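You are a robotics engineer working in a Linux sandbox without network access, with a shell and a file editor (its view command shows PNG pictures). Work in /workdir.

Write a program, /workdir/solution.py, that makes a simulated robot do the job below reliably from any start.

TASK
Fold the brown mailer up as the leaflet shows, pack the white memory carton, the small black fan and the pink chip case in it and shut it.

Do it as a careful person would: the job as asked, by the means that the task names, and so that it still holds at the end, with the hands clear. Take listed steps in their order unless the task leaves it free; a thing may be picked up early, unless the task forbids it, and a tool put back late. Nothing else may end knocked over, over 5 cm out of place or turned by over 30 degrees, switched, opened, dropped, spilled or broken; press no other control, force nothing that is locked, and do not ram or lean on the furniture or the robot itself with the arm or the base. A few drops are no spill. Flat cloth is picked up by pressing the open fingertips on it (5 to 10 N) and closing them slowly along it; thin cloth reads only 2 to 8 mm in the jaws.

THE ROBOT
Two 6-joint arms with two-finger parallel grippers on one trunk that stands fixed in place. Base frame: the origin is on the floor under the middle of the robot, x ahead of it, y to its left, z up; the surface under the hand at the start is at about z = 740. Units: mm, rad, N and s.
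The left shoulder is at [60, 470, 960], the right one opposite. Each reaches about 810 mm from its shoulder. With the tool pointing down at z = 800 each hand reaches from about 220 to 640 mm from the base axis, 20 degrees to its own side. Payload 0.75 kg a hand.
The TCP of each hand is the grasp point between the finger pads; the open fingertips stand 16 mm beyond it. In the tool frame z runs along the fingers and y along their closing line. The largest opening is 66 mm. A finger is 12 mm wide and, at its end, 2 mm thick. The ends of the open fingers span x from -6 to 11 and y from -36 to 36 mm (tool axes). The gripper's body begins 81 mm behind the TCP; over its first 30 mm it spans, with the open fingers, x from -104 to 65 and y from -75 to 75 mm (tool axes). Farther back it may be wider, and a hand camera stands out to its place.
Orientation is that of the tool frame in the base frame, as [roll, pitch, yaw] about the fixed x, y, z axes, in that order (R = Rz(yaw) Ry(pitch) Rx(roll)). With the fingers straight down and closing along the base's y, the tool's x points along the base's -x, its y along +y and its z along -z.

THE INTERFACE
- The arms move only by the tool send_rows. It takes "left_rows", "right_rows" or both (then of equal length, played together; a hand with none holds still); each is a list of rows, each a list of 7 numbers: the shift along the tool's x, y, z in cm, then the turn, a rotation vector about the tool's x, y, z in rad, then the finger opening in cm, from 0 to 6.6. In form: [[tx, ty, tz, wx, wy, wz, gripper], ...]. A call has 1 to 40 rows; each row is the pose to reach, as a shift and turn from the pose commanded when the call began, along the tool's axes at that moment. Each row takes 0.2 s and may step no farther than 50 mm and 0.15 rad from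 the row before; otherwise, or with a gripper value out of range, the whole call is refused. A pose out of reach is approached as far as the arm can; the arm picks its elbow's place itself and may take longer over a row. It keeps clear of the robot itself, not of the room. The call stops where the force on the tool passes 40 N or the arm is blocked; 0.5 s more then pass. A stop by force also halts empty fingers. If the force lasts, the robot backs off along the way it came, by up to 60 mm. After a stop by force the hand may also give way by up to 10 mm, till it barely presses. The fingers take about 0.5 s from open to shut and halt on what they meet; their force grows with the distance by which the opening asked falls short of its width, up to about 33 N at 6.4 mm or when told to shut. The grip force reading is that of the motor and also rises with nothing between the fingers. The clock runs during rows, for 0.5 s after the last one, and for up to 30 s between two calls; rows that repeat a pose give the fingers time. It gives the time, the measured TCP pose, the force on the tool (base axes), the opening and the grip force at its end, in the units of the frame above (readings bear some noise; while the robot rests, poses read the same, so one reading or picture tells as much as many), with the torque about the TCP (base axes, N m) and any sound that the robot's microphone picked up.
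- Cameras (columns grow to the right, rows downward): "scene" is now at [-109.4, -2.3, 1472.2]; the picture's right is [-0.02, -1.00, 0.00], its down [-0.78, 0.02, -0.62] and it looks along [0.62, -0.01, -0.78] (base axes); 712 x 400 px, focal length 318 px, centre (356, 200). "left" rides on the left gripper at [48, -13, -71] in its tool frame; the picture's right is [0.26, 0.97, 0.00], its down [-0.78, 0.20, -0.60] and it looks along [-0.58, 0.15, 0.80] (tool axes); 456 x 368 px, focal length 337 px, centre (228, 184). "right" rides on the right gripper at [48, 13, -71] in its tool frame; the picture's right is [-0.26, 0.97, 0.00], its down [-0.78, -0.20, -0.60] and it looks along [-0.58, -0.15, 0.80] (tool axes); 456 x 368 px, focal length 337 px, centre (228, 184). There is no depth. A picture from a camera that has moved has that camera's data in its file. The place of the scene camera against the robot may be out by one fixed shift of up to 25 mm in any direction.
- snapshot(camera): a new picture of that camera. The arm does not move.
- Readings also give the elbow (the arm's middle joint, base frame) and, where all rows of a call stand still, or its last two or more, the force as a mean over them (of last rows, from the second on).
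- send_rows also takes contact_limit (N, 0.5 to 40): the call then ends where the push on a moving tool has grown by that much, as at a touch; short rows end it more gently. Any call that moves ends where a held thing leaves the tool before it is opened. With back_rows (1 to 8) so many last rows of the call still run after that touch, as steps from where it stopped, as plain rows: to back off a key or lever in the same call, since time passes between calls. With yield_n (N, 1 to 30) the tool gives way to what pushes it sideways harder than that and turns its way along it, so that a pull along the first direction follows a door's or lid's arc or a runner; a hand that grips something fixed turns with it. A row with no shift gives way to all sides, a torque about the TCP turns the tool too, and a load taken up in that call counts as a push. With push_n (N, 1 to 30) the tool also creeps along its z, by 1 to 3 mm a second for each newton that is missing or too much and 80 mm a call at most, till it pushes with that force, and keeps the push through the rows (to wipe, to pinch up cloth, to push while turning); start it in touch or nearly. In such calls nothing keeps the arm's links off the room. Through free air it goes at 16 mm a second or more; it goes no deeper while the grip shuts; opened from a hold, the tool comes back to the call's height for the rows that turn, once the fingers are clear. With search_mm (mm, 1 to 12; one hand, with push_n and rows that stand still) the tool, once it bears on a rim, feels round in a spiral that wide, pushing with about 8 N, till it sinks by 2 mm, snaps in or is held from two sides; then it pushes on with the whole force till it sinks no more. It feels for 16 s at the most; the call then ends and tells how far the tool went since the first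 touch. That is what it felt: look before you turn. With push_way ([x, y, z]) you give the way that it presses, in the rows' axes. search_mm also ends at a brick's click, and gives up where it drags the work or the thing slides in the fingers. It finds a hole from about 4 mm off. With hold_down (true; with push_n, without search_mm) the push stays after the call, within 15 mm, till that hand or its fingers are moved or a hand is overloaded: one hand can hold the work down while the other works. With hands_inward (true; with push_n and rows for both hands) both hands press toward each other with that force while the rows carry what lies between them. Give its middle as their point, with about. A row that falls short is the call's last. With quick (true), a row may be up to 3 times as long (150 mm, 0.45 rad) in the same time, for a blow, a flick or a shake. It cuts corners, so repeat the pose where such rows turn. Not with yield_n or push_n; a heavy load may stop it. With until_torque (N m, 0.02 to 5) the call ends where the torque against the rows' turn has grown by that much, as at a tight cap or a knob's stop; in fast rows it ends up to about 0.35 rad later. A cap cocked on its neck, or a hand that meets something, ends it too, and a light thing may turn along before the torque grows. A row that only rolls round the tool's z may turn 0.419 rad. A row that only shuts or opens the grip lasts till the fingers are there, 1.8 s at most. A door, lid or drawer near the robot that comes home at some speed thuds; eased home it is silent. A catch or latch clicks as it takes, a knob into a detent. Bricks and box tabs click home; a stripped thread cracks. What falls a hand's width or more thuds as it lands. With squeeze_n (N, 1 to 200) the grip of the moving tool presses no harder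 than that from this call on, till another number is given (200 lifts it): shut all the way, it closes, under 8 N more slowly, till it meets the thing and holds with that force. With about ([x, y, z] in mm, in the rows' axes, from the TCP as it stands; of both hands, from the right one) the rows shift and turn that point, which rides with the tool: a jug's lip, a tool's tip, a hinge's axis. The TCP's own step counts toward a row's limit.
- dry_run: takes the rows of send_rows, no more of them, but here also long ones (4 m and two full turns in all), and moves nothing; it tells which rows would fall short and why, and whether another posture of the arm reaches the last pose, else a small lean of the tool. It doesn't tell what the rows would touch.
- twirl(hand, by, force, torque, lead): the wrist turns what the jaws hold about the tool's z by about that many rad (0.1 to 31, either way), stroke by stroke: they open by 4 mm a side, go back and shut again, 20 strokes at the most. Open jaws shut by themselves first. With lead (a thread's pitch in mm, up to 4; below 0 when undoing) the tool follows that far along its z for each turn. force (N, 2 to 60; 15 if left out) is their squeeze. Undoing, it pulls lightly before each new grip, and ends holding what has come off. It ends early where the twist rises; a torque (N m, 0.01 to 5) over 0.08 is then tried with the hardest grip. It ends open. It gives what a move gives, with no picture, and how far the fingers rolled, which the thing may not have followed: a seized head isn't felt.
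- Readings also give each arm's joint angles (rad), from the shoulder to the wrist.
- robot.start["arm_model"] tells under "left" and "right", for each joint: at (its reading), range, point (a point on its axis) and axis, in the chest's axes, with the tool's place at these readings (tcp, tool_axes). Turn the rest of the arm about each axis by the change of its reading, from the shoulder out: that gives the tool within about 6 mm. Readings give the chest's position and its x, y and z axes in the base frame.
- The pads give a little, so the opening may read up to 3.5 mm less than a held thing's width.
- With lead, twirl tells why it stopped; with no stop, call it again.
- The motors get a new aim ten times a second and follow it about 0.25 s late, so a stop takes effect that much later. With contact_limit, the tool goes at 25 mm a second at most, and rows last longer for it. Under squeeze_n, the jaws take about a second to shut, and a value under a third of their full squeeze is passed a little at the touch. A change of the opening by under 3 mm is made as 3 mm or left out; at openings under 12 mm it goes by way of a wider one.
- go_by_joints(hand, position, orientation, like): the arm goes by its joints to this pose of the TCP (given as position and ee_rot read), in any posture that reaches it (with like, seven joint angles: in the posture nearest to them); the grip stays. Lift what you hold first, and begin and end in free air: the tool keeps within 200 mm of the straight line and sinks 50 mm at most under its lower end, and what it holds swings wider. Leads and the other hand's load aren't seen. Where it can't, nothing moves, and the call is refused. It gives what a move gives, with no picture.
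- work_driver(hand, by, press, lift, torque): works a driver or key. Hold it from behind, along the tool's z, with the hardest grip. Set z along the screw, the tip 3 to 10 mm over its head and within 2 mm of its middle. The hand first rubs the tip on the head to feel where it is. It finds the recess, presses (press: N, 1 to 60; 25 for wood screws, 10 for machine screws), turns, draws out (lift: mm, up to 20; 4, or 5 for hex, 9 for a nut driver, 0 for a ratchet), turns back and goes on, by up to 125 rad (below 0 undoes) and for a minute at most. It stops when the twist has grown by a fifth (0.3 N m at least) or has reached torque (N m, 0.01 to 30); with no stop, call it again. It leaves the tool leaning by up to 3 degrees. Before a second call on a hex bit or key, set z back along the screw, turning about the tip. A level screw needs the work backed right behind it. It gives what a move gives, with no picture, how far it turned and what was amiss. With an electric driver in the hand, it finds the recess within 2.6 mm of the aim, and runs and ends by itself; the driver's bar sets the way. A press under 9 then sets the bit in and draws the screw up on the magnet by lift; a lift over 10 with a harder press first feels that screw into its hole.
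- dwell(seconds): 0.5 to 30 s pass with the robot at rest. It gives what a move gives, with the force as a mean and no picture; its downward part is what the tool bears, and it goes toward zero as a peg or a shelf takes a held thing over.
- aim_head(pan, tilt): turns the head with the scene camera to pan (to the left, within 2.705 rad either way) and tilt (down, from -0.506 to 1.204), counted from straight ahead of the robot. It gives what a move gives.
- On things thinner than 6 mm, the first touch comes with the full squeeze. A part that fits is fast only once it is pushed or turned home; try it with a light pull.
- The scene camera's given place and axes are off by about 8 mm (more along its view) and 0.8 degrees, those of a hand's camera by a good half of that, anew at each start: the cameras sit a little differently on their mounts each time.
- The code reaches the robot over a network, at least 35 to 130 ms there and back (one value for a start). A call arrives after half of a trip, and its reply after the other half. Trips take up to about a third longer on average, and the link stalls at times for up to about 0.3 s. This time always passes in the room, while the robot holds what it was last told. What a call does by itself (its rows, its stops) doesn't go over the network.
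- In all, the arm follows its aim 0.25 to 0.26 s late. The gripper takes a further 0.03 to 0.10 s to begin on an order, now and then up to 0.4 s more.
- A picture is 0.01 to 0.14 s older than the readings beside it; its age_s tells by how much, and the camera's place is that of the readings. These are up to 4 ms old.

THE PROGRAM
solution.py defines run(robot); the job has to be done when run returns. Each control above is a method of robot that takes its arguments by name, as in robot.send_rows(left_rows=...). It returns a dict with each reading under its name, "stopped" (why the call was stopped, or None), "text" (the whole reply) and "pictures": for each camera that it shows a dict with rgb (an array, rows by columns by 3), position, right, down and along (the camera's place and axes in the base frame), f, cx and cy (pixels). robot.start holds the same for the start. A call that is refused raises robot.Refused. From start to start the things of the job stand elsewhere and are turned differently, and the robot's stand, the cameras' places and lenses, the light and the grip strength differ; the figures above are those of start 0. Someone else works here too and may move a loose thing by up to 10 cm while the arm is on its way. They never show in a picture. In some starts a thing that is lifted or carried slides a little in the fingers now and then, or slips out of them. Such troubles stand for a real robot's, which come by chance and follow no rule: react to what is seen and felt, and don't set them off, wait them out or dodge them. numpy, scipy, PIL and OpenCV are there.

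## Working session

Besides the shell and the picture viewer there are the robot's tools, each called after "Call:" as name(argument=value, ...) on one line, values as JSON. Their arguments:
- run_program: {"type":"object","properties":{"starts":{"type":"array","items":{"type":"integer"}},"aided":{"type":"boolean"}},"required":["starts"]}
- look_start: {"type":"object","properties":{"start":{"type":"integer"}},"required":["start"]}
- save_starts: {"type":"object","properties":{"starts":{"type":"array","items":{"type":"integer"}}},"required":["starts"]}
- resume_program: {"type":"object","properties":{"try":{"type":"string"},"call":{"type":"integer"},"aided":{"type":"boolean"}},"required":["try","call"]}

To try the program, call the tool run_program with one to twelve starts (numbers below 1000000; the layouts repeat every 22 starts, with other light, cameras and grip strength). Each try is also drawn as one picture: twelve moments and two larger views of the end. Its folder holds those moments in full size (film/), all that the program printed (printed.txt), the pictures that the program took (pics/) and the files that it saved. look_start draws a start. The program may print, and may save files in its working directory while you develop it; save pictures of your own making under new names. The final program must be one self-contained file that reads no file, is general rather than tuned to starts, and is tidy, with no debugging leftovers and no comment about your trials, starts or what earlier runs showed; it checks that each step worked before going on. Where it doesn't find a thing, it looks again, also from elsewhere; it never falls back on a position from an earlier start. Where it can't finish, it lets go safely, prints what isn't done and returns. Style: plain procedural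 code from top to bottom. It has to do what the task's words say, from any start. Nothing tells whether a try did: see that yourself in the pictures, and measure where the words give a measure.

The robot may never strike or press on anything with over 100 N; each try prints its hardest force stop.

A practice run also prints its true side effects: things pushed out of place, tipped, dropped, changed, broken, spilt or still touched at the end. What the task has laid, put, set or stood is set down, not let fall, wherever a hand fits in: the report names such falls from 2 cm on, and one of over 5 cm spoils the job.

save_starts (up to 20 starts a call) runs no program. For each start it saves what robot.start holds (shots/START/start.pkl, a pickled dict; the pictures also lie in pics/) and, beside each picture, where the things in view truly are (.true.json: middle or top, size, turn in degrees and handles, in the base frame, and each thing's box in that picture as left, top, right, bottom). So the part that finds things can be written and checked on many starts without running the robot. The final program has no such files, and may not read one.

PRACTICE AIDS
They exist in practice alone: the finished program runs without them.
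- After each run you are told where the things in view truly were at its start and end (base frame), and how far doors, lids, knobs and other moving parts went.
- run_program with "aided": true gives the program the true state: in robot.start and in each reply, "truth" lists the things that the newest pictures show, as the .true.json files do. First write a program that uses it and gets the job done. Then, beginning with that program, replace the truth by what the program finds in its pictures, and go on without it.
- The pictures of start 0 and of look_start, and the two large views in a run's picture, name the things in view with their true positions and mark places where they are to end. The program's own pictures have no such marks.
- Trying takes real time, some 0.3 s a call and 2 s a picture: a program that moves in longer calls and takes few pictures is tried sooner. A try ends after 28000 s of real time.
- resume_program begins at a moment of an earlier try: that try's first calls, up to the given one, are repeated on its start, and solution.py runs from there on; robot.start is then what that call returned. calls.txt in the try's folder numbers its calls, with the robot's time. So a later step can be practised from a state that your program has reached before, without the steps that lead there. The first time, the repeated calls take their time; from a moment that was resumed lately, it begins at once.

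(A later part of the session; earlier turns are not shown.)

```bash
cd /workdir && for f in e10 e14 e20 e21 e23 e24 e25; do echo "#### $f"; cat dev/$f.py; done; for r in 039 040 052; do echo "### run $r"; awk '/^def main/,0' runs/${r}_start6/solution.py; done
```

```text
#### e10
def main(robot):
    offs(); sync(); h='left'
    R=lean(199,4,109); t=low_finger(R); n=turn(Z,199)[:,0]
    p=btip(h,t)*[1,1,0]; set_grip(h,24,squeeze_n=10,rest=3); st(h,'closed',low_finger(R,ARM[h]['width'])); mark('closed')
    t=low_finger(R,24); p=p+21*n
    Rf=lambda a: lean(199,min(25,4+1.5*a),109)
    def P(a):
        r=np.interp(a,[0,10,35,75],[p[0]-59,p[0]-59,140,140]); c,s=turn(Z,a)[:2,0]
        return bx(Rf(a),[59+r*c,np.interp(a,[0,10,35],[p[1],p[1],110]),p[2]+r*s],t)
    for A in ((3,6,9),(12,15),(18,21),(24,27),(30,33),(36,39),(42,45)):
        move(h,[P(a) for a in A],step=5,rest=0); st(h,A[-1],low_finger(Rf(A[-1]),ARM[h]['width']))
        if DBG['A']['back wall']+DBG['A']['lid']<3: break
    mark('up'); snap()
#### e14
def main(robot):
    sync(); h='left'; g='right'; r=86
    R=lean(55,30,55); move(g,[bx(R,[-28,-30,15]),bx(R,[-70,-110,70])])
    carry(h,372,170,-10); sync()
    p=[-80,-40,2.6]; az,t=radial(g,p,30); R=lean(az,t,az); press(g,R,p,15,0,high=50)
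    def L(b):
        c,s=turn(Z,b)[:2,0]; return bx(lean(180,np.interp(b,[0,60],[0,8]),90),[-59+178*c+np.interp(b,[0,60],[0,12]),48,178*s+89])
    for A in ((8,16),(24,32),(40,48),(56,64)):
        move(h,[L(b) for b in A],step=12); st(h,A[-1])
    mark('lifted'); snap(); wait(5); st(h,'dwelt')
    up(g,10); move(g,bx(R,[-110,-80,70])); st(h,'free')
    move(h,[L(b) for b in (48,32,16,0)],step=15); st(h,'down'); sync(); mark('down'); snap()
    p=[-20,-45,2.6]; az,t=radial(g,p,30); R=lean(az,t,az); press(g,R,p,20,66,high=70)
    def P(a):
        ab=np.interp(a,[10,60,110,150],[90,78,78,76]); lag=np.interp(a,[10,80,105,130],[0,11,11,8])
        return bx(lean(180,90-ab+lag,90),lidpt(a,ab-a,r,48))
    move(h,[P(a) for a in range(5,96,15)]+[P(104)],step=12,push=bv([-3,0,0])); st(h,104)
    move(h,P(120),step=12,push=bv([-3,0,-4])); st(h,120)
    move(g,[bx(R,np.array(p)+[0,-5,20]),bx(R,[-40,-120,80]),bx(R,[-70,-170,130])]); st(h,'free')
    move(h,[P(a) for a in (135,145,150)],step=10,push=-Z*6); st(h,150)
    wait(10); st(h,'dwelt')
    R=lean(180,12,90); move(h,[P(a) for a in (140,120)]+[bx(R,lidpt(100,-22,r,48))],step=15); st(h,'back'); sync()
    carry(h,400,170,-20); mark('carried')
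    set_grip(h,66,rest=2); st(h,'open'); p=btip(h); R=lean(0,0,90)
    move(h,[bx(R,p+[15,30,10]),bx(R,[p[0]+15,170,p[2]+10]),bx(R,[-60,200,170])]); st(h,'off'); sync(); mark('off'); snap(); st(h)
#### e20
def main(robot):
    h='left'; g='right'; r=86
    NOW['box']=pose(turn(Z,heading(DBG['B'])),NOW['box'][:3,3]+bv([-11,1,0]))
    NOW['box']=pose(turn(Z,-3),[420,180,740]); R=lean(180,25,90)
    move(h,bx(R,lidpt(96,-30,r,48)+[0,0,20]),step=15); st(h,'carried')
    up(h,-18,step=8); st(h,'lowered')
    set_grip(h,66,rest=2); st(h,'open'); p=btip(h)
    move(h,[bx(R,p+[0,30,5]),bx(R,[p[0],170,p[2]+10]),bx(lean(0,0,90),[-60,200,170])]); sync(); st(h,'off'); mark('off'); snap()
    pliers(); carry(h,405,150,-25,push=-Z*10); sync(); mark('held'); snap()
    h='right'
    for wall,R,e0,z in (('back',lean(75,42,150),-50,22),('front',lean(85,28,150),0,32)):
        P=lambda e,**k: bx(R,earpt(wall,h,e,a=90,**{'z':z,'r':40,**k}))
        if wall=='back': swing(h,P(e0,off=30,r=110,z=70),[P(0),P(150)],grip=0)
        else: move(h,[P(0,off=22,r=75,z=90)])
        place(h,P(e0,off=22),tolerance=3); st(h,'at')
        for A in (np.arange(e0,61,20),(80,100),(120,135),(150,),(156,)):
            move(h,[P(e) for e in A],step=12); st(h,A[-1])
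        wait(8); st(h,'dwelt')
        move(h,[P(e,off=12) for e in (140,120,100,80,60)]+[P(40,off=15,r=50)],step=20); st(h,'back'); mark(wall)
        if wall=='back':
            R=lean(90,45,150)
            move(h,[bx(R,p) for p in ([85,-130,14],[85,-84,12])]); st(h,'behind')
            move(h,bx(R,[64,-84,12]),step=8,push=bv(-X*4)); st(h,'pushed')
            move(h,[bx(R,p) for p in ([80,-90,14],[80,-170,30],[20,-200,90])]); st(h,'left it'); mark('restored')
    move(h,bx(R,[-10,-220,110])); snap()
    raise_side('right','left',229); mark('raised')
    carry('left',345,100,0,push=-Z*10); sync(); mark('carried')
    roll('right')
    set_grip(h,40,rest=3); st(h,'open'); up(h,70); st(h,'up'); snap(h); snap()
#### e21
def main(robot):
    sync(); h='right'
    for wall,R,e0,z in (('front',lean(85,28,150),0,32),):
        P=lambda e,**k: bx(R,earpt(wall,h,e,a=90,**{'z':z,'r':40,**k}))
        swing(h,P(0,off=22,r=75,z=90),[P(0),P(150)],grip=0)
        place(h,P(e0,off=22),tolerance=3); st(h,'at')
        for A in ((0,20,40,60,80,100,120,135),(150,)):
            move(h,[P(e) for e in A],step=12); st(h,A[-1])
        wait(8); st(h,'dwelt')
        move(h,[P(e,off=12) for e in (140,120,100,80,60)]+[P(40,off=15,r=50)],step=20); st(h,'back'); mark(wall)
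    move(h,bx(R,[-10,-220,110])); snap()
    raise_side('right','left',229); mark('raised'); sync()
    carry('left',345,100,0,push=-Z*5); sync(); mark('carried')
    roll('right')
    set_grip(h,40,rest=3); st(h,'open'); up(h,70); st(h,'up'); snap(h); snap()
#### e23
def main(robot):
    h='left'; g='right'; s=1
    set_grip(g,0,squeeze_n=200,rest=3); sync(); ARM[g]['aim']=joints(g); st(g,'hold')
    set_grip(h,24,rest=2); move(h,aimed(h)@pose(np.eye(3),-Z*75)); st(h,'let go'); sync()
    carry(g,365,105,-5,push=-Z*5); sync()
    R=lean(-85,28,-115); P=lambda e,**k: bx(R,earpt('front',h,e,a=86,**{'z':28,'r':40,**k}))
    swing(h,P(0,off=22,r=75,z=90),[P(0),P(150)],grip=0)
    place(h,P(0,off=22),tolerance=3); st(h,'at')
    for A in ((0,20,40,60,80,100,120,135),(150,156)):
        move(h,[P(e) for e in A],step=12); st(h,A[-1])
    wait(8); st(h,'dwelt')
    move(h,[P(e,off=12) for e in (140,120,100,80,60)]+[P(60,off=15,r=90,z=60)],step=20); st(h,'back'); mark('front')
    R=lean(-90,48,-150); P=lambda e,**k: bx(lean(np.interp(e,[50,150],[-88,-72]),np.interp(e,[50,120],[46,40]),-150),earpt('back',h,e,a=88,**{'z':20,'r':42,'off':6,**k}))
    swing(h,bx(R,[60,215,70]),[bx(R,[115,122,16]),P(50),P(150)])
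    place(h,[bx(R,[118,175,25]),bx(R,[118,122,17])],tolerance=3); st(h,'at')
    move(h,[bx(R,[95,130,17]),bx(R,[70,137,17]),P(25),P(50)],step=12); st(h,50)
    for A in ((75,100,120,135),(150,156)):
        move(h,[P(e) for e in A],step=12); st(h,A[-1])
    wait(8); st(h,'dwelt')
    move(h,[P(e,off=12) for e in (140,120,100,80)]+[bx(R,[20,190,50])],step=20); st(h,'back'); mark('back'); snap()
    raise_side(h,g,99); mark('raised'); sync()
    roll(h,180)
    set_grip(h,0,squeeze_n=200,rest=2); mark('locked')
    set_grip(h,40,rest=3); st(h,'open'); up(h,80); st(h,'up'); snap(h); snap(); mark('up')
#### e24
def wing(h,g):
    s=SIDES[h]; sync(); lam=DBG['A']['lid']; say('lam',lam)
    T=lambda lam,b=0: NOW['box']@tuckpose(lam,0,-s*45,s*90,45,d=25,az=s*90)@pose(np.eye(3),-Z*b)
    swing(g,T(lam,75),[T(0)],grip=66); place(g,T(lam),tolerance=3,squeeze_n=200); set_grip(g,0,rest=3); st(g,'tuck')
    move(g,T(0),step=10,push=-Z*5); st(g,'upright')
    R=lean(-s*80,70,-s*80); P=lambda w,**k: bx(R,wingpt(h,w,0,**k))
    w0=min(DBG['A'].get(h+' lid wing',0),0)-5
    swing(h,P(w0,d=110,off=25),[P(-20),P(158)],grip=0); place(h,P(w0,off=18),tolerance=3); st(h,'at')
    for A in ((0,20,40,60),(80,100,120),(140,),(158,)):
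        move(h,[P(w) for w in A],step=12); st(h,A[-1])
    snap(); wait(10); st(h,'dwelt')
    move(h,[P(w,off=10) for w in (140,120,100,80,60)]+[P(50,off=15,d=110)],step=20); st(h,'back'); mark(h+' wing')
    return T
def main(robot):
    sync(); h='left'; g='right'; anchor(h); st(h,'anchored')
    roll(h,180); mark('rolled')
    set_grip(h,40,rest=3); st(h,'open'); up(h,90); move(h,bx(lean(0,0,180),[-20,220,150])); st(h,'up')
    set_grip(g,0,rest=2,squeeze_n=200)
    carry(g,360,85,-5); sync()
    set_grip(g,40,rest=3); up(g,90); move(g,bx(lean(0,0,180),[-20,-200,170])); st(g,'up'); snap(); mark('free')
    T=wing('left','right'); set_grip(g,66,rest=2); move(g,[T(0,80),pose(np.eye(3),bv([-60,-100,-40]))@T(0,80)]); st(g,'off'); snap(); mark('swap')
    wing('right','left'); mark('wings'); snap()
#### e25
def main(robot):
    h='left'; g='right'; sync()
    T=lambda l,p,d=22,v=30: NOW['box']@tuckpose(l,p,v,-90,0,d=d,az=-90)
    set_grip(h,50,rest=2); sync(); lam=DBG['A']['lid']
    move(h,T(lam,0),step=20); place(h,T(lam,0),tolerance=3); set_grip(h,0,rest=3)
    move(h,T(0,0),step=10); carry(h,402,100,0); sync()
    R=lean(85,55,85); t=[8,0,16]
    swing(g,bx(R,[0,-130,100],t),grip=56); place(g,bx(R,[0,-94,72],t),tolerance=1.5); move(g,bx(R,[0,-94,64],t),step=6,push=-Z*7); st(g,'hold',t)
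    move(h,[T(*a) for a in ((0,0),(-3,15),(-5,30),(-8,50),(-12,70),(-16,90),(-20,108))],step=12,push=-Z*2); st(h,108)
    move(h,[T(*a) for a in ((-10,98),(5,83),(20,68),(34,54))],step=12,push=-Z*2); st(h,'on')
    set_grip(h,40,rest=3); move(h,aimed(h)@pose(np.eye(3),-Z*45))
    up(h,75); sync(); snap(); st(h,'up'); mark('tucked')
    lam=DBG['A']['lid']; phi=DBG['A']['tuck flap']; w=54; v=35
    def C(l,p,t,lift=0): return bx(turn(Y,-t)@lean(0,0,-90),apply(folded({'back':90,'lid':l,'tuck':p})['tuck'],[236.1+30,v,0])+Z*lift,[3,-w/2-1,16])
    def D(l,t,ww): return bx(turn(Y,-t)@lean(0,0,-90),apply(folded({'back':90,'lid':l})['lid'],[121.9+62,v,0]),[3,ww/2+1,16])
    f=[3,-w/2-1,16]
    swing(h,C(lam,phi,10,42),[C(70,115,15)],grip=w); place(h,C(lam,phi,0,10),tolerance=2); st(h,'over',f)
    for A in (((lam,phi,0),(lam+10,phi+16,0)),((28,90,0),),((40,108,0),),((50,115,5),),((60,115,10),),((68,115,15),)):
        move(h,[C(*l) for l in A],step=8); st(h,A[-1],f)
    mark('in'); snap()
    move(h,D(69,12,w),step=8); st(h,'rear',f)
    move(h,D(70,0,66),grip=66,step=8); st(h,'open',[3,34,16])
    for l in (78,85,91): move(h,D(l,0,66),step=5,push=-Z*4); st(h,l,[3,34,16])
    mark('home'); up(h,70); st(h,'up'); move(g,[bx(R,[0,-100,80],t),bx(R,[0,-200,130],t)]); snap(); st(h,'free'); wait(10); snap(); st(h,'later'); snap(h)
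### run 039
def main(robot):
    sync(); h='left'; w=50
    Rf=lambda a: lean(np.interp(a,[20,80],[199,180]),np.interp(a,[40,90],[22,0]),np.interp(a,[20,80],[109,90]))
    t=low_finger(Rf(0),w); c=t-Z*16
    move(h,[bx(Rf(0),[225,113,70],t),bx(Rf(0),[226,113,3],t)],grip=w,squeeze_n=200); st(h,'down',t)
    th=lambda a: np.interp(a,[10,60,90],[0,10,14])
    P=lambda a: bx(Rf(a),lidpt(th(a),a-th(a),np.interp(a,[10,30,90],[96,94,94]),113),c)
    for A in ((11,15,20),(25,30,35,40),(50,60),(70,80,90)):
        move(h,[P(a) for a in A],step=10,rest=0); st(h,A[-1],c)
    mark('up'); snap()
    R=lean(0,0,90); a=lidpt(14,76,94,113)
    move(h,[bx(R,a+[0,0,0],c),bx(R,a+[0,-65,0],c),bx(R,a+[0,-65,0],TIP-Z*8)],step=15); st(h,'over')
    set_grip(h,0,rest=2); st(h,'pinched'); mark('pinched')
    r=btip(h)[2]-lidpt(DBG['A']['back wall'],0,0,0)[2]; say('r',r)
    for A in ((20,30,40),(50,60,70),(80,90),(100,110)):
        move(h,[bx(R,lidpt(a,90-a,r,48)) for a in A],step=10); st(h,A[-1])
    mark('110'); snap()

import base64
STATE=pickle.loads(base64.b64decode(b'gASVWQ4AAAAAAABLFEJODgAAgASVQw4AAAAAAAB9lCiMBGxlZnSUfZQojAR6ZXJvlIwWbnVtcHkuX2NvcmUubXVsdGlhcnJheZSMDF9yZWNvbnN0cnVjdJSTlIwFbnVtcHmUjAduZGFycmF5lJOUSwCFlEMBYpSHlFKUKEsBSwaFlGgHjAVkdHlwZZSTlIwCZjiUiYiHlFKUKEsDjAE8lE5OTkr/////Sv////9LAHSUYolDMHJQwkzbP/E/CMkCJnDr3D+9qUiFsYXuP8e6uI0G8FY/aAWGrG71+z9D4h5LHzrxP5R0lGKMBXJhbmdllGgGaAlLAIWUaAuHlFKUKEsBSwZLAoaUaBOJQ2CQiCmRRG8IwJCIKZFEbwhAQpWaPdAK/b9crKjBNIzzPwBSmzi536E/X3tmSYDaCECQiCmRRG8IwJCIKZFEbwhAw2SqYFRS/b/Wc9L7xpcBQJCIKZFEbwjAkIgpkURvCECUdJRijAZwb2ludHOUaAZoCUsAhZRoC4eUUpQoSwFLBksDhpRoE4lDkAAAAAAAAE5AAAAAAABgfUAAAAAAAICMQAAAAAAAAE5AAAAAAABgfUAAAAAAAACOQJqZmZmZaWJAZmZmZmY2c0CamZmZmc+SQDMzMzMzE25AMzMzMzOzYEAzMzMzM1OTQM3MzMzM9HFAzczMzMxMR0DNzMzMzJSTQJqZmZmZ6XFAzczMzMzMR0AAAAAAAPKRQJR0lGKMBGF4ZXOUXZQoaAZoCUsAhZRoC4eUUpQoSwFLA4WUaBOJQxgAAAAAAAAAAAAAAAAAAAAAAAAAAAAA8L+UdJRiaAZoCUsAhZRoC4eUUpQoSwFLA4WUaBOJQxjxw3N1uzHsPyMtOR5gRd4/AAAAAAAAAACUdJRiaAZoCUsAhZRoC4eUUpQoSwFLA4WUaBOJQxjxw3N1uzHsPyMtOR5gRd4/AAAAAAAAAACUdJRiaAZoCUsAhZRoC4eUUpQoSwFLA4WUaBOJQxiq+/QOMtvdv7jSbgC5z+s/r33+5RkLxb+UdJRiaAZoCUsAhZRoC4eUUpQoSwFLA4WUaBOJQxixQ0uNlzLsPwlFyW0kQt4/DzToAXJMVb+UdJRiaAZoCUsAhZRoC4eUUpQoSwFLA4WUaBOJQxjyux+j1Ah7PxUNMJzmdIO/dI8SrXP/7z+UdJRiZYwEdG9vbJRoBmgJSwCFlGgLh5RSlChLAUsESwSGlGgTiUOAQy0b99v/77/vsjxB/sBMP1DlE3WuvXe/AAAAAADgcUACBRB7wPJKPxgr4Jqg/+8/ryp2Bwt2gz8AAAAAAEBIQLxZNAMmxnc/VptgVn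Vzgz9itdUVfv/vvwAAAAAAdpBAAAAAAAAAAAAAAAAAAAAAAAAAAAAAAAAAAAAAAAAA8D+UdJRijAZvZmZzZXSUaAZoCUsAhZRoC4eUUpQoSwFLBoWUaBCMAmY4lImIh5RSlChLA2gUTk5OSv////9K/////0sAdJRiiUMwtnVA42IFib+RgV9pWuA2P1+RMxxPBHS/eYDzEhLdrD+KA7r/2ISGv8Jxi7ZlvHm/lHSUYowEYmlhc5RoBmgJSwCFlGgLh5RSlChLAUsGhZRoE4lDMACjEQ0xIGK/AGyjH5IgcL8ABEM6Co5wP5S14cyDd4W/gKG4olUxcr8AUunBqK1jP5R0lGKMA3dheZRoBmgJSwCFlGgLh5RSlChLAUsGhZRoE4lDMAAAAAAAAPA/AAAAAAAA8L8AAAAAAADwPwAAAAAAAPA/AAAAAAAA8L8AAAAAAADwP5R0lGKMBGdyaXCUSxiMBHJlYWSUaAZoCUsAhZRoC4eUUpQoSwFLBEsEhpRoWolDgC21R6f/NeA/QRekfX4b6b8mAiyoLODWv2ZmZmZm9nxAL7lq0dSN678GwJtE19Hev+RaW/yH58S/mpmZmZkJaUCEGrCrToWmvzqjX9IO/tg/o+ngjfFs7b/NzMzMzKSKQAAAAAAAAAAAAAAAAAAAAAAAAAAAAAAAAAAAAAAAAPA/lHSUYowBcZRoBmgJSwCFlGgLh5RSlChLAUsGhZRoWolDMHfigrywoN0/LEaWnywR6D87sguXEajyP4qSUMn9/NM/Nx7yPbfT9z9UqnRG6gwEQJR0lGKMBXdpZHRolEdAOGZmZmZmZowHY29tbWFuZJRoBmgJSwCFlGgLh5RSlChLAUsESwSGlGhaiUOAqUzMnzhe4D+rkjMwXHXpvzbC3ki/x9S/a5MsSrALfUC1mcZqQH3rv/vAaaQZ4N6/eGJyUFrqxb89a7iQWNpoQED8VVKd6pS/w8EPqrl01z/bmWRYJsTtv59R8YebIotAAAAAAAAAAAAAAAAAAAAAAAAAAAAAAAAAAAAAAAAA8D+UdJRijANhaW2UaAZoCUsAhZRoC4eUUpQoSwFLBoWUaBOJQzAuyn53bBrdP8HPa+BV7Oc/HHDXoMKa8j8WJNasfpzXP6gzL3zsqfc/OyYoHi8GBECUdJRidYwFcmlnaHSUfZQoaANoBmgJSwCFlGgLh5RSlChLAUsGhZRoE4lDMGOXqN4a2NI/ER5tHLEWj7/ek4eFWtP4P8e6uI0G8Fa/z2vsEtXb+T9LAtTUsrXSP5R0lGJoGGgGaAlLAIWUaAuHlFKUKEsBSwZLAoaUaBOJQ2CQiCmRRG8IwJCIKZFEbwhAQpWaPdAK/b9crKjBNIzzPwBSmzi536E/X3tmSYDaCECQiCmRRG8IwJCIKZFEbwhAw2SqYFRS/b/Wc9L7xpcBQJCIKZFEbwjAkIgpkURvCECUdJRiaB9oBmgJSwCFlGgLh5RSlChLAUsGSwOGlGgTiUOQAAAAAAAATkAAAAAAAGB9wDMzMzMzf4xAAAAAAAAATkAAAAAAAGB9wAAAAAAAAI5AZmZmZmYmXEAAAAAAAGB8wJqZmZmZs5NAZmZmZmb+ckAAAAAAAMB4wM3MzMzMzpNAmpmZmZn5eEAAAAAAAPB2wGZmZmZm3JNAAAAAAADoeEAAAAAAAPh2wJqZmZmZOZJAlHSUYmgmXZQoaAZoCUsAhZRoC4eUUpQoSwFLA4WUaBOJQxgAAAAAAAAAAAAAAAAAAAAAAAAAAAAA8D+UdJRiaAZoCUsAhZRoC4eUUpQoSwFLA4WUaBOJQxjOT5dwe5LSv221SzN9n+4/AAAAAAAAAACUdJRiaAZoCUsAhZRoC4eUUpQoSwFLA4WUaBOJQxjOT5dwe5LSv221SzN9n+4/AAAAAAAAAACUdJRiaAZoCUsAhZRoC4eUUpQoSwFLA4WUaBOJQxhkeFCo8ZruP8EdbApuj9I/JDWlcbqCoT+UdJRiaAZoCUsAhZRoC4eUUpQoSwFLA4WUaBOJQxjGoBsi+pDSv2/BeHa1n+4/flvGz//vVr+UdJRiaAZoCUsAhZRoC4eUUpQoSwFLA4WUaBOJQxgy+F6l8OOEvzoXn0bFbnK/7CuYqH3/77+UdJRiZWhMaAZoCUsAhZRoC4eUUpQoSwFLBEsEhpRoE4lDgNi/Ddmg/++/kSUhcooCVL87tvskFFmDv5qZmZmZ2XhAya5cgSxQU7/XXG5B6f/vPyKL9hWLdHK/AAAAAAAAd8DYnAj46FuDP8aB8temaHK/q9aoH43/77+amZmZmb2QQAAAAAAAAAAAAAAAAAAAAAAAAAAAAAAAAAAAAAAAAPA/lHSUYmhTaAZoCUsAhZRoC4eUUpQoSwFLBoWUaFqJQzAgpbz7QH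FwvydS41B8dG+/LKEHz0MoUT+v95p54amIP5GBX2la4FY/3GkhXWsqq7+UdJRiaF5oBmgJSwCFlGgLh5RSlChLAUsGhZRoE4lDMADahCW3XlE/AN+ezdFhe78ASCXzrqhWv7gehetRuI4/AFg4mFi4ZD+4HoXrUbiOv5R0lGJoZWgGaAlLAIWUaAuHlFKUKEsBSwaFlGgTiUMweyo8Rpi/1j8AAAAAAADwPwAAAAAAAPC/AAAAAAAA8D8AAAAAAADwvwAAAAAAAPC/lHSUYmhsS0JobWgGaAlLAIWUaAuHlFKUKEsBSwRLBIaUaFqJQ4DwVcEFfgbWv0gv3G/qge2/CuoH/ESjxj8zMzMzM7NzQKI/7GEI0em/uJZeEePA2D+MD6ZdnJbcPzMzMzMzMxdA2dzYS0i93r/wBUJlop6GPzBi8tWnEOy/mpmZmZm5h0AAAAAAAAAAAAAAAAAAAAAAAAAAAAAAAAAAAAAAAADwP5R0lGJodGgGaAlLAIWUaAuHlFKUKEsBSwaFlGhaiUMwcd+keWzc8D8VwQ0o0UnmP1piWrwu9fo/bqqnx8If0D+D/u4n0mnRP3+cJVsCAta/lHSUYmh7R0BQeZmZmZmaaHxoBmgJSwCFlGgLh5RSlChLAUsESwSGlGgTiUOALVxbt9Lg178OIpnBRl/tvwedjU0OUME/0nx7wYLmckA1z+QcP47qvy8p8PtCTdk/zor+Kwoz2T9gcks6PzAkwHcdR3lejdq/1SnBCea+oT8xqd4aTRjtvzlkJhFKnYZAAAAAAAAAAAAAAAAAAAAAAAAAAAAAAAAAAAAAAAAA8D+UdJRiaINoBmgJSwCFlGgLh5RSlChLAUsGhZRoE4lDMGCcS7Lqz/A/n7oV/C2M5j/8dXxY7PH6P4VslABAPNI/uxih+Q0qzz/a2FuRS1XZv5R0lGJ1dX2UjANib3iUaAZoCUsAhZRoC4eUUpQoSwFLBEsEhpRoWolDgA+HTiEKLu8/dMbNNjLLzL8AAAAAAAAAAAAAAAAAUHVAdMbNNjLLzD8Ph04hCi7vPwAAAAAAAAAAAAAAAACASEAAAAAAAAAAAAAAAAAAAAAAAAAAAAAA8D8AAAAAACCHQAAAAAAAAAAAAAAAAAAAAAAAAAAAAAAAAAAAAAAAAPA/lHSUYnOGlC6UhpQu'))
### run 040
def main(robot):
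    sync(); h='left'; r=86
    set_grip(h,20,rest=2); move(h,bx(lean(0,0,90),[121,48,96])); set_grip(h,0,rest=2); st(h,'pinched'); mark('pinched')
    def P(a):
        ab=np.interp(a,[10,60],[90,78]); lag=np.interp(a,[10,80,105,130],[0,11,11,3])
        return bx(lean(180,90-ab+lag,90),lidpt(a,ab-a,r,48))
    for A in ((20,30,40),(50,60,70),(80,90),(100,),(110,),(120,)):
        move(h,[P(a) for a in A],step=10,push=bv(3*np.array([-np.sin(np.radians(A[-1])),0,np.cos(np.radians(A[-1]))]))); st(h,A[-1])
    mark('120'); snap()
    R=lean(55,30,55); move('right',[bx(R,[-28,-30,15]),bx(R,[-70,-110,70])]); st(h,'free')
    for A in ((130,),(140,),(148,)):
        move(h,[P(a) for a in A],step=10,push=-Z*5); st(h,A[-1])
    mark('148'); wait(10); st(h,'dwelt'); snap()
    move(h,[P(a) for a in (130,110)]+[bx(lean(180,20,90),lidpt(95,-25,r,48))],step=15); st(h,'back')
    set_grip(h,66,rest=2); st(h,'open'); move(h,aimed(h)@pose(np.eye(3),-Z*100)); st(h,'off'); mark('off'); snap()

import base64
STATE=pickle.loads(base64.b64decode(b'gASVew4AAAAAAABLHEJwDgAAgASVZQ4AAAAAAAB9lCiMBGxlZnSUfZQojAR6ZXJvlIwWbnVtcHkuX2NvcmUubXVsdGlhcnJheZSMDF9yZWNvbnN0cnVjdJSTlIwFbnVtcHmUjAduZGFycmF5lJOUSwCFlEMBYpSHlFKUKEsBSwaFlGgHjAVkdHlwZZSTlIwCZjiUiYiHlFKUKEsDjAE8lE5OTkr/////Sv////9LAHSUYolDMHJQwkzbP/E/CMkCJnDr3D+9qUiFsYXuP8e6uI0G8FY/aAWGrG71+z9D4h5LHzrxP5R0lGKMBXJhbmdllGgGaAlLAIWUaAuHlFKUKEsBSwZLAoaUaBOJQ2CQiCmRRG8IwJCIKZFEbwhAQpWaPdAK/b9crKjBNIzzPwBSmzi536E/X3tmSYDaCECQiCmRRG8IwJCIKZFEbwhAw2SqYFRS/b/Wc9L7xpcBQJCIKZFEbwjAkIgpkURvCECUdJRijAZwb2ludHOUaAZoCUsAhZRoC4eUUpQoSwFLBksDhpRoE4lDkAAAAAAAAE5AAAAAAABgfUAAAAAAAICMQAAAAAAAAE5AAAAAAABgfUAAAAAAAACOQJqZmZmZaWJAZmZmZmY2c0CamZmZmc+SQDMzMzMzE25AMzMzMzOzYEAzMzMzM1OTQM3MzMzM9HFAzczMzMxMR0DNzMzMzJSTQJqZmZmZ6XFAzczMzMzMR0AAAAAAAPKRQJR0lGKMBGF4ZXOUXZQoaAZoCUsAhZRoC4eUUpQoSwFLA4WUaBOJQxgAAAAAAAAAAAAAAAAAAAAAAAAAAAAA8L+UdJRiaAZoCUsAhZRoC4eUUpQoSwFLA4WUaBOJQxjxw3N1uzHsPyMtOR5gRd4/AAAAAAAAAACUdJRiaAZoCUsAhZRoC4eUUpQoSwFLA4WUaBOJQxjxw3N1uzHsPyMtOR5gRd4/AAAAAAAAAACUdJRiaAZoCUsAhZRoC4eUUpQoSwFLA4WUaBOJQxiq+/QOMtvdv7jSbgC5z+s/r33+5RkLxb+UdJRiaAZoCUsAhZRoC4eUUpQoSwFLA4WUaBOJQxixQ0uNlzLsPwlFyW0kQt4/DzToAXJMVb+UdJRiaAZoCUsAhZRoC4eUUpQoSwFLA4WUaBOJQxjyux+j1Ah7PxUNMJzmdIO/dI8SrXP/7z+UdJRiZYwEdG9vbJRoBmgJSwCFlGgLh5RSlChLAUsESwSGlGgTiUOAQy0b99v/77/vsjxB/sBMP1DlE3WuvXe/AAAAAADgcUACBRB7wPJKPxgr4Jqg/+8/ryp2Bwt2gz8AAAAAAEBIQLxZNAMmxnc/VptgVnVzgz9itdUVfv/vvwAAAAAAd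pBAAAAAAAAAAAAAAAAAAAAAAAAAAAAAAAAAAAAAAAAA8D+UdJRijAZvZmZzZXSUaAZoCUsAhZRoC4eUUpQoSwFLBoWUaBCMAmY4lImIh5RSlChLA2gUTk5OSv////9K/////0sAdJRiiUMwtnVA42IFib+RgV9pWuA2P1+RMxxPBHS/eYDzEhLdrD+KA7r/2ISGv8Jxi7ZlvHm/lHSUYowEYmlhc5RoBmgJSwCFlGgLh5RSlChLAUsGhZRoE4lDMACjEQ0xIGK/AGyjH5IgcL8ABEM6Co5wP5S14cyDd4W/gKG4olUxcr8AUunBqK1jP5R0lGKMA3dheZRoBmgJSwCFlGgLh5RSlChLAUsGhZRoE4lDMAAAAAAAAPC/AAAAAAAA8D8AAAAAAADwv+6+puOKs++/AAAAAAAA8D8AAAAAAADwv5R0lGKMBGdyaXCUSwCMBHJlYWSUaAZoCUsAhZRoC4eUUpQoSwFLBEsEhpRoEIwCZjiUiYiHlFKUKEsDaBROTk5K/////0r/////SwB0lGKJQ4A8f2nLoyDKPwzsdTj3T++/BGHXXYDanT/NzMzMzPx7QJTAixRISu+/KOk4aCLnyb/V7f78n6urP5qZmZmZ+WBAvppxvx0OqL9XeDBBZz6kv8QcPW2K8O+/zczMzMzUikAAAAAAAAAAAAAAAAAAAAAAAAAAAAAAAAAAAAAAAADwP5R0lGKMAXGUaAZoCUsAhZRoC4eUUpQoSwFLBoWUaHSJQzCmtktsL4DnPw3CI0D1TeU/EW9HlAv88z+zpxTGMgKwv6LItqms3PM/pdEhLVs9BECUdJRijAV3aWR0aJRHP/5mZmZmZmaMB2NvbW1hbmSUaAZoCUsAhZRoC4eUUpQoSwFLBEsEhpRodIlDgLVMfo+Ap8k/+UVBQM5V779GzigkIY+fP3e/Hh57AXxA/di8NHFN779DNU90CGHJv+jLRxDUla8//lDdD3wFYUAbsxt85syrv0wUM7McxKW/B099kH/s7790vikV7LWKQAAAAAAAAAAAAAAAAAAAAAAAAAAAAAAAAAAAAAAAAPA/lHSUYowDYWltlGgGaAlLAIWUaAuHlFKUKEsBSwaFlGgTiUMwJ4QovktQ5z8sL41hrWHlPyzEtxaT5fM/qpcuXnnKQT9xBUPw8arzPxVd8JLUMwRAlHSUYnWMBXJpZ2h0lH2UKGgDaAZoCUsAhZRoC4eUUpQoSwFLBoWUaBOJQzBjl6jeGtjSPxEebRyxFo+/3pOHhVrT+D/HuriNBvBWv89r7BLV2/k/SwLU1LK10j+UdJRiaBhoBmgJSwCFlGgLh5RSlChLAUsGSwKGlGgTiUNgkIgpkURvCMCQiCmRRG8IQEKVmj3QCv2/XKyowTSM8z8AUps4ud+hP197ZkmA2ghAkIgpkURvCMCQiCmRRG8IQMNkqmBUUv2/1nPS+8aXAUCQiCmRRG8IwJCIKZFEbwhAlHSUYmgfaAZoCUsAhZRoC4eUUpQoSwFLBksDhpRoE4lDkAAAAAAAAE5AAAAAAABgfcAzMzMzM3+MQAAAAAAAAE5AAAAAAABgfcAAAAAAAACOQGZmZmZmJlxAAAAAAABgfMCamZmZmbOTQGZmZmZm/nJAAAAAAADAeMDNzMzMzM6TQJqZmZmZ+XhAAAAAAADwdsBmZmZmZtyTQAAAAAAA6HhAAAAAAAD4dsCamZmZmTmSQJR0lGJoJl2UKGgGaAlLAIWUaAuHlFKUKEsBSwOFlGgTiUMYAAAAAAAAAAAAAAAAAAAAAAAAAAAAAPA/lHSUYmgGaAlLAIWUaAuHlFKUKEsBSwOFlGgTiUMYzk+XcHuS0r9ttUszfZ/uPwAAAAAAAAAAlHSUYmgGaAlLAIWUaAuHlFKUKEsBSwOFlGgTiUMYzk+XcHuS0r9ttUszfZ/uPwAAAAAAAAAAlHSUYmgGaAlLAIWUaAuHlFKUKEsBSwOFlGgTiUMYZHhQqPGa7j/BHWwKbo/SPyQ1pXG6gqE/lHSUYmgGaAlLAIWUaAuHlFKUKEsBSwOFlGgTiUMYxqAbIvqQ0r9vwXh2tZ/uP35bxs//71a/lHSUYmgGaAlLAIWUaAuHlFKUKEsBSwOFlGgTiUMYMvhepfDjhL86F59GxW5yv+wrmKh9/++/lHSUYmVoTGgGaAlLAIWUaAuHlFKUKEsBSwRLBIaUaBOJQ4DYvw3ZoP/vv5ElIXKKAlS/O7b7JBRZg7+amZmZmdl4QMmuXIEsUFO/11xuQen/7z8ii/YVi3RyvwAAAAAAAHfA2JwI+Ohbgz/GgfLXpmhyv6vWqB+N/++/mpmZmZm9kEAAAAAAAAAAAAAAAAAAAAAAAAAAAAAAAAAAAAAAAADwP5R0lGJoU2gGaAlLAIWUaAuHlFKUK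EsBSwaFlGhaiUMwIKW8+0BxcL8nUuNQfHRvvyyhB89DKFE/r/eaeeGpiD+RgV9pWuBWP9xpIV1rKqu/lHSUYmheaAZoCUsAhZRoC4eUUpQoSwFLBoWUaBOJQzAA2oQlt15RPwDfns3RYXu/AEgl866oVr+4HoXrUbiOPwBYOJhYuGQ/uB6F61G4jr+UdJRiaGVoBmgJSwCFlGgLh5RSlChLAUsGhZRoE4lDMHsqPEaYv9Y/AAAAAAAA8D8AAAAAAADwvwAAAAAAAPA/AAAAAAAA8L8AAAAAAADwv5R0lGJobEtCaG1oBmgJSwCFlGgLh5RSlChLAUsESwSGlGh0iUOA3hNcIxM11r9fYzb1t3btvy4Ltdla1sY/zczMzMy0c0BzwzbCdr7pv1bIuEmZ9dg/E6Yqsbqr3D8zMzMzMzMXQK2X2e4B2t6/ILTDYZdjiD+HFum5rQjsv5qZmZmZuYdAAAAAAAAAAAAAAAAAAAAAAAAAAAAAAAAAAAAAAAAA8D+UdJRiaHhoBmgJSwCFlGgLh5RSlChLAUsGhZRodIlDMOa2b7jt3PA/P5rpkolH5j/CTirnefv6PxfGf6G8I9A/I/d6vO8w0T/x9FyJaszVv5R0lGJof0dAUHmZmZmZmmiAaAZoCUsAhZRoC4eUUpQoSwFLBEsEhpRoE4lDgC1cW7fS4Ne/DiKZwUZf7b8HnY1NDlDBP9J8e8GC5nJANc/kHD+O6r8vKfD7Qk3ZP86K/isKM9k/YHJLOj8wJMB3HUd5Xo3av9UpwQnmvqE/ManeGk0Y7b85ZCYRSp2GQAAAAAAAAAAAAAAAAAAAAAAAAAAAAAAAAAAAAAAAAPA/lHSUYmiHaAZoCUsAhZRoC4eUUpQoSwFLBoWUaBOJQzBgnEuy6s/wP5+6FfwtjOY//HV8WOzx+j+FbJQAQDzSP7sYofkNKs8/2thbkUtV2b+UdJRidXV9lIwDYm94lGgGaAlLAIWUaAuHlFKUKEsBSwRLBIaUaHSJQ4APh04hCi7vP3TGzTYyy8y/AAAAAAAAAAAAAAAAADB1QHTGzTYyy8w/D4dOIQou7z8AAAAAAAAAAAAAAAAAAElAAAAAAAAAAAAAAAAAAAAAAAAAAAAAAPA/AAAAAAAgh0AAAAAAAAAAAAAAAAAAAAAAAAAAAAAAAAAAAAAAAADwP5R0lGJzhpQulIaULg=='))
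### run 052
def main(robot):
    sync(); h='left'; r=86
    def P(a):
        ab=np.interp(a,[110,130,160],[78,85,105]); lag=np.interp(a,[105,130],[11,6])
        return bx(lean(180,90-ab+lag,90),lidpt(a,ab-a,r,48))
    move(h,[P(a) for a in (120,135,145)],step=10,push=-Z*6); st(h,145)
    for a in (155,163):
        move(h,P(a),step=10,push=-Z*10); st(h,a)
    mark('down')
    for s in (5,5,10,10): wait(s); st(h,'dwelt')
    R=lean(180,12,90); move(h,[P(a) for a in (150,135,120)]+[bx(R,lidpt(105,-22,r,48))],step=15); st(h,'back'); sync()
    carry(h,420,180,-3); mark('carried')
    set_grip(h,66,rest=2); st(h,'open'); p=btip(h); R=lean(0,0,90)
    move(h,[bx(R,p+[15,30,10]),bx(R,[p[0]+15,170,p[2]+10]),bx(R,[-60,200,170])]); sync(); wait(5); st(h,'off'); mark('off'); snap()

import base64
STATE=pickle.loads(base64.b64decode(b'gASVew4AAAAAAABLOkJwDgAAgASVZQ4AAAAAAAB9lCiMBGxlZnSUfZQojAR6ZXJvlIwWbnVtcHkuX2NvcmUubXVsdGlhcnJheZSMDF9yZWNvbnN0cnVjdJSTlIwFbnVtcHmUjAduZGFycmF5lJOUSwCFlEMBYpSHlFKUKEsBSwaFlGgHjAVkdHlwZZSTlIwCZjiUiYiHlFKUKEsDjAE8lE5OTkr/////Sv////9LAHSUYolDMHJQwkzbP/E/CMkCJnDr3D+9qUiFsYXuP8e6uI0G8FY/aAWGrG71+z9D4h5LHzrxP5R0lGKMBXJhbmdllGgGaAlLAIWUaAuHlFKUKEsBSwZLAoaUaBOJQ2CQiCmRRG8IwJCIKZFEbwhAQpWaPdAK/b9crKjBNIzzPwBSmzi536E/X3tmSYDaCECQiCmRRG8IwJCIKZFEbwhAw2SqYFRS/b/Wc9L7xpcBQJCIKZFEbwjAkIgpkURvCECUdJRijAZwb2ludHOUaAZoCUsAhZRoC4eUUpQoSwFLBksDhpRoE4lDkAAAAAAAAE5AAAAAAABgfUAAAAAAAICMQAAAAAAAAE5AAAAAAABgfUAAAAAAAACOQJqZmZmZaWJAZmZmZmY2c0CamZmZmc+SQDMzMzMzE25AMzMzMzOzYEAzMzMzM1OTQM3MzMzM9HFAzczMzMxMR0DNzMzMzJSTQJqZmZmZ6XFAzczMzMzMR0AAAAAAAPKRQJR0lGKMBGF4ZXOUXZQoaAZoCUsAhZRoC4eUUpQoSwFLA4WUaBOJQxgAAAAAAAAAAAAAAAAAAAAAAAAAAAAA8L+UdJRiaAZoCUsAhZRoC4eUUpQoSwFLA4WUaBOJQxjxw3N1uzHsPyMtOR5gRd4/AAAAAAAAAACUdJRiaAZoCUsAhZRoC4eUUpQoSwFLA4WUaBOJQxjxw3N1uzHsPyMtOR5gRd4/AAAAAAAAAACUdJRiaAZoCUsAhZRoC4eUUpQoSwFLA4WUaBOJQxiq+/QOMtvdv7jSbgC5z+s/r33+5RkLxb+UdJRiaAZoCUsAhZRoC4eUUpQoSwFLA4WUaBOJQxixQ0uNlzLsPwlFyW0kQt4/DzToAXJMVb+UdJRiaAZoCUsAhZRoC4eUUpQoSwFLA4WUaBOJQxjyux+j1Ah7PxUNMJzmdIO/dI8SrXP/7z+UdJRiZYwEdG9vbJRoBmgJSwCFlGgLh5RSlChLAUsESwSGlGgTiUOAQy0b99v/77/vsjxB/sBMP1DlE3WuvXe/AAAAAADgcUACBRB7wPJKPxgr4Jqg/+8/ryp2Bwt2gz8AAAAAAEBIQLxZNAMmxnc/VptgVnVzgz9itdUVfv/vvwAAAAAAdpBAAAAAAAAAAAAAAAAAAAAAAAAAAAAAAAAAAAAAAAAA8D+UdJRijAZvZmZzZXSUaAZoCUsAhZRoC4eUUpQoSwFLBoWUaBCMAmY4lImIh5RSlChLA2gUTk5OSv////9K/////0sAdJRiiUMwtnVA42IFib+RgV9pWuA2P1+RMxxPBHS/eYDzEhLdrD+KA7r/2ISGv8Jxi7ZlvH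m/lHSUYowEYmlhc5RoBmgJSwCFlGgLh5RSlChLAUsGhZRoE4lDMACjEQ0xIGK/AGyjH5IgcL8ABEM6Co5wP5S14cyDd4W/gKG4olUxcr8AUunBqK1jP5R0lGKMA3dheZRoBmgJSwCFlGgLh5RSlChLAUsGhZRoE4lDMAAAAAAAAPA/CBrnUPF6ur8AAAAAAADwPwAAAAAAAPA/AAAAAAAA8L8ca7Mk8SLgv5R0lGKMBGdyaXCUSwCMBHJlYWSUaAZoCUsAhZRoC4eUUpQoSwFLBEsEhpRoEIwCZjiUiYiHlFKUKEsDaBROTk5K/////0r/////SwB0lGKJQ4D489lKaqfGv/03WXseve2/WBKXmFC91L+amZmZmWl6QOu8xXWhce+/1BHVSKP1wj/pLPTR46O8P2ZmZmZmdmtAJMDpOjKorL8gijFuc6XVPz9jmnqQD+6/MzMzMzMnjEAAAAAAAAAAAAAAAAAAAAAAAAAAAAAAAAAAAAAAAADwP5R0lGKMAXGUaAZoCUsAhZRoC4eUUpQoSwFLBoWUaHSJQzB5UwHUEyriPxmqPgbERuM/55Dry/oV9D+/ZfWmUra0P+joQmqL/fk/InxyjWZb/z+UdJRijAV3aWR0aJRHP/5mZmZmZmaMB2NvbW1hbmSUaAZoCUsAhZRoC4eUUpQoSwFLBEsEhpRodIlDgBXO6LGzPse/zhrpgG2g7b/N4IVnVjbVvwpm3Pr9H3pAXCyLTwFm779Zj1KewvjCP7nTwBSzo78/1/jNDL13a0DoVAlVgrewv3CJ+D78P9Y/sJjSLlru7b8rhD8U8R6MQAAAAAAAAAAAAAAAAAAAAAAAAAAAAAAAAAAAAAAAAPA/lHSUYowDYWltlGgGaAlLAIWUaAuHlFKUKEsBSwaFlGgTiUMwYt6IjoFX4j9qI9r+GPziP35F/y/4LPY/Qn0SAqyWwz/kQnE9QkT4P17ZhBWfNf8/lHSUYnWMBXJpZ2h0lH2UKGgDaAZoCUsAhZRoC4eUUpQoSwFLBoWUaBOJQzBjl6jeGtjSPxEebRyxFo+/3pOHhVrT+D/HuriNBvBWv89r7BLV2/k/SwLU1LK10j+UdJRiaBhoBmgJSwCFlGgLh5RSlChLAUsGSwKGlGgTiUNgkIgpkURvCMCQiCmRRG8IQEKVmj3QCv2/XKyowTSM8z8AUps4ud+hP197ZkmA2ghAkIgpkURvCMCQiCmRRG8IQMNkqmBUUv2/1nPS+8aXAUCQiCmRRG8IwJCIKZFEbwhAlHSUYmgfaAZoCUsAhZRoC4eUUpQoSwFLBksDhpRoE4lDkAAAAAAAAE5AAAAAAABgfcAzMzMzM3+MQAAAAAAAAE5AAAAAAABgfcAAAAAAAACOQGZmZmZmJlxAAAAAAABgfMCamZmZmbOTQGZmZmZm/nJAAAAAAADAeMDNzMzMzM6TQJqZmZmZ+XhAAAAAAADwdsBmZmZmZtyTQAAAAAAA6HhAAAAAAAD4dsCamZmZmTmSQJR0lGJoJl2UKGgGaAlLAIWUaAuHlFKUKEsBSwOFlGgTiUMYAAAAAAAAAAAAAAAAAAAAAAAAAAAAAPA/lHSUYmgGaAlLAIWUaAuHlFKUKEsBSwOFlGgTiUMYzk+XcHuS0r9ttUszfZ/uPwAAAAAAAAAAlHSUYmgGaAlLAIWUaAuHlFKUKEsBSwOFlGgTiUMYzk+XcHuS0r9ttUszfZ/uPwAAAAAAAAAAlHSUYmgGaAlLAIWUaAuHlFKUKEsBSwOFlGgTiUMYZHhQqPGa7j/BHWwKbo/SPyQ1pXG6gqE/lHSUYmgGaAlLAIWUaAuHlFKUKEsBSwOFlGgTiUMYxqAbIvqQ0r9vwXh2tZ/uP35bxs//71a/lHSUYmgGaAlLAIWUaAuHlFKUKEsBSwOFlGgTiUMYMvhepfDjhL86F59GxW5yv+wrmKh9/++/lHSUYmVoTGgGaAlLAIWUaAuHlFKUKEsBSwRLBIaUaBOJQ4DYvw3ZoP/vv5ElIXKKAlS/O7b7JBRZg7+amZmZmdl4QMmuXIEsUFO/11xuQen/7z8ii/YVi3RyvwAAAAAAAHfA2JwI+Ohbgz/GgfLXpmhyv6vWqB+N/++/mpmZmZm9kEAAAAAAAAAAAAAAAAAAAAAAAAAAAAAAAAAAAAAAAADwP5R0lGJoU2gGaAlLAIWUaAuHlFKUKEsBSwaFlGhaiUMwIKW8+0BxcL8nUuNQfHRvvyyhB89DKFE/r/eaeeGpiD+RgV9pWuBWP9xpIV1rKqu/lHSUYmheaAZoCUsAhZRoC4eUUpQoSwFLBoWUaBOJQzAAtj0oECxhPyBZaWuvb4a/gF1sQgATcD+FVmER0zeIPwAyCvpJC26/G36g2MIVbL+UdJRiaGVoBmgJSwCFlG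gLh5RSlChLAUsGhZRoE4lDMAAAAAAAAPA/AAAAAAAA8L8AAAAAAADwPwAAAAAAAPC/AAAAAAAA8D8AAAAAAADwP5R0lGJobEtCaG1oBmgJSwCFlGgLh5RSlChLAUsESwSGlGh0iUOA3Aja77ZE2b+Un2Hkjovsv0kHn/c0KMw/MzMzMzNjcEBYNvLREa3ov/Qktn/769w/YLFlfSG03D8zMzMzMzMbQCaEuqWA99+/4E9vU4h9fj8GR4Bfq7jrv5qZmZmZkYtAAAAAAAAAAAAAAAAAAAAAAAAAAAAAAAAAAAAAAAAA8D+UdJRiaHhoBmgJSwCFlGgLh5RSlChLAUsGhZRodIlDMJpk4Glv7fI/q6Vomwkc2D8548GLbTb8P1PeQlwazLK/P4EuZvXN3j+VY8h25bPBP5R0lGJof0dAUHmZmZmZmmiAaAZoCUsAhZRoC4eUUpQoSwFLBEsEhpRodIlDgN2F2/E9RNm/X5QrqPmX7L8pa2lXeF3LP4JghFHLL3BACa2t4dg+6L+x37xaF7DcPzzeL+u9W94/QNbiEWxBIECouBTjRaHgv9V1HyiK5Jk/A2+Ue9NT67/xF5UULA+MQAAAAAAAAAAAAAAAAAAAAAAAAAAAAAAAAAAAAAAAAPA/lHSUYmiHaAZoCUsAhZRoC4eUUpQoSwFLBoWUaHSJQzCjiiYdKc7yP4jgcbfB1Nc/KrCI+LUh/D8wvKzQk+Giv2iPia2bRd8/uWovRx2jrz+UdJRidXV9lIwDYm94lGgGaAlLAIWUaAuHlFKUKEsBSwRLBIaUaHSJQ4Bc5C+UJJvvP3VTqGcLBsQ/AAAAAAAAAAAAAAAAAJB2QHVTqGcLBsS/XOQvlCSb7z8AAAAAAAAAAAAAAAAAIGVAAAAAAAAAAAAAAAAAAAAAAAAAAAAAAPA/AAAAAAAgh0AAAAAAAAAAAAAAAAAAAAAAAAAAAAAAAAAAAAAAAADwP5R0lGJzhpQulIaULg=='))
```

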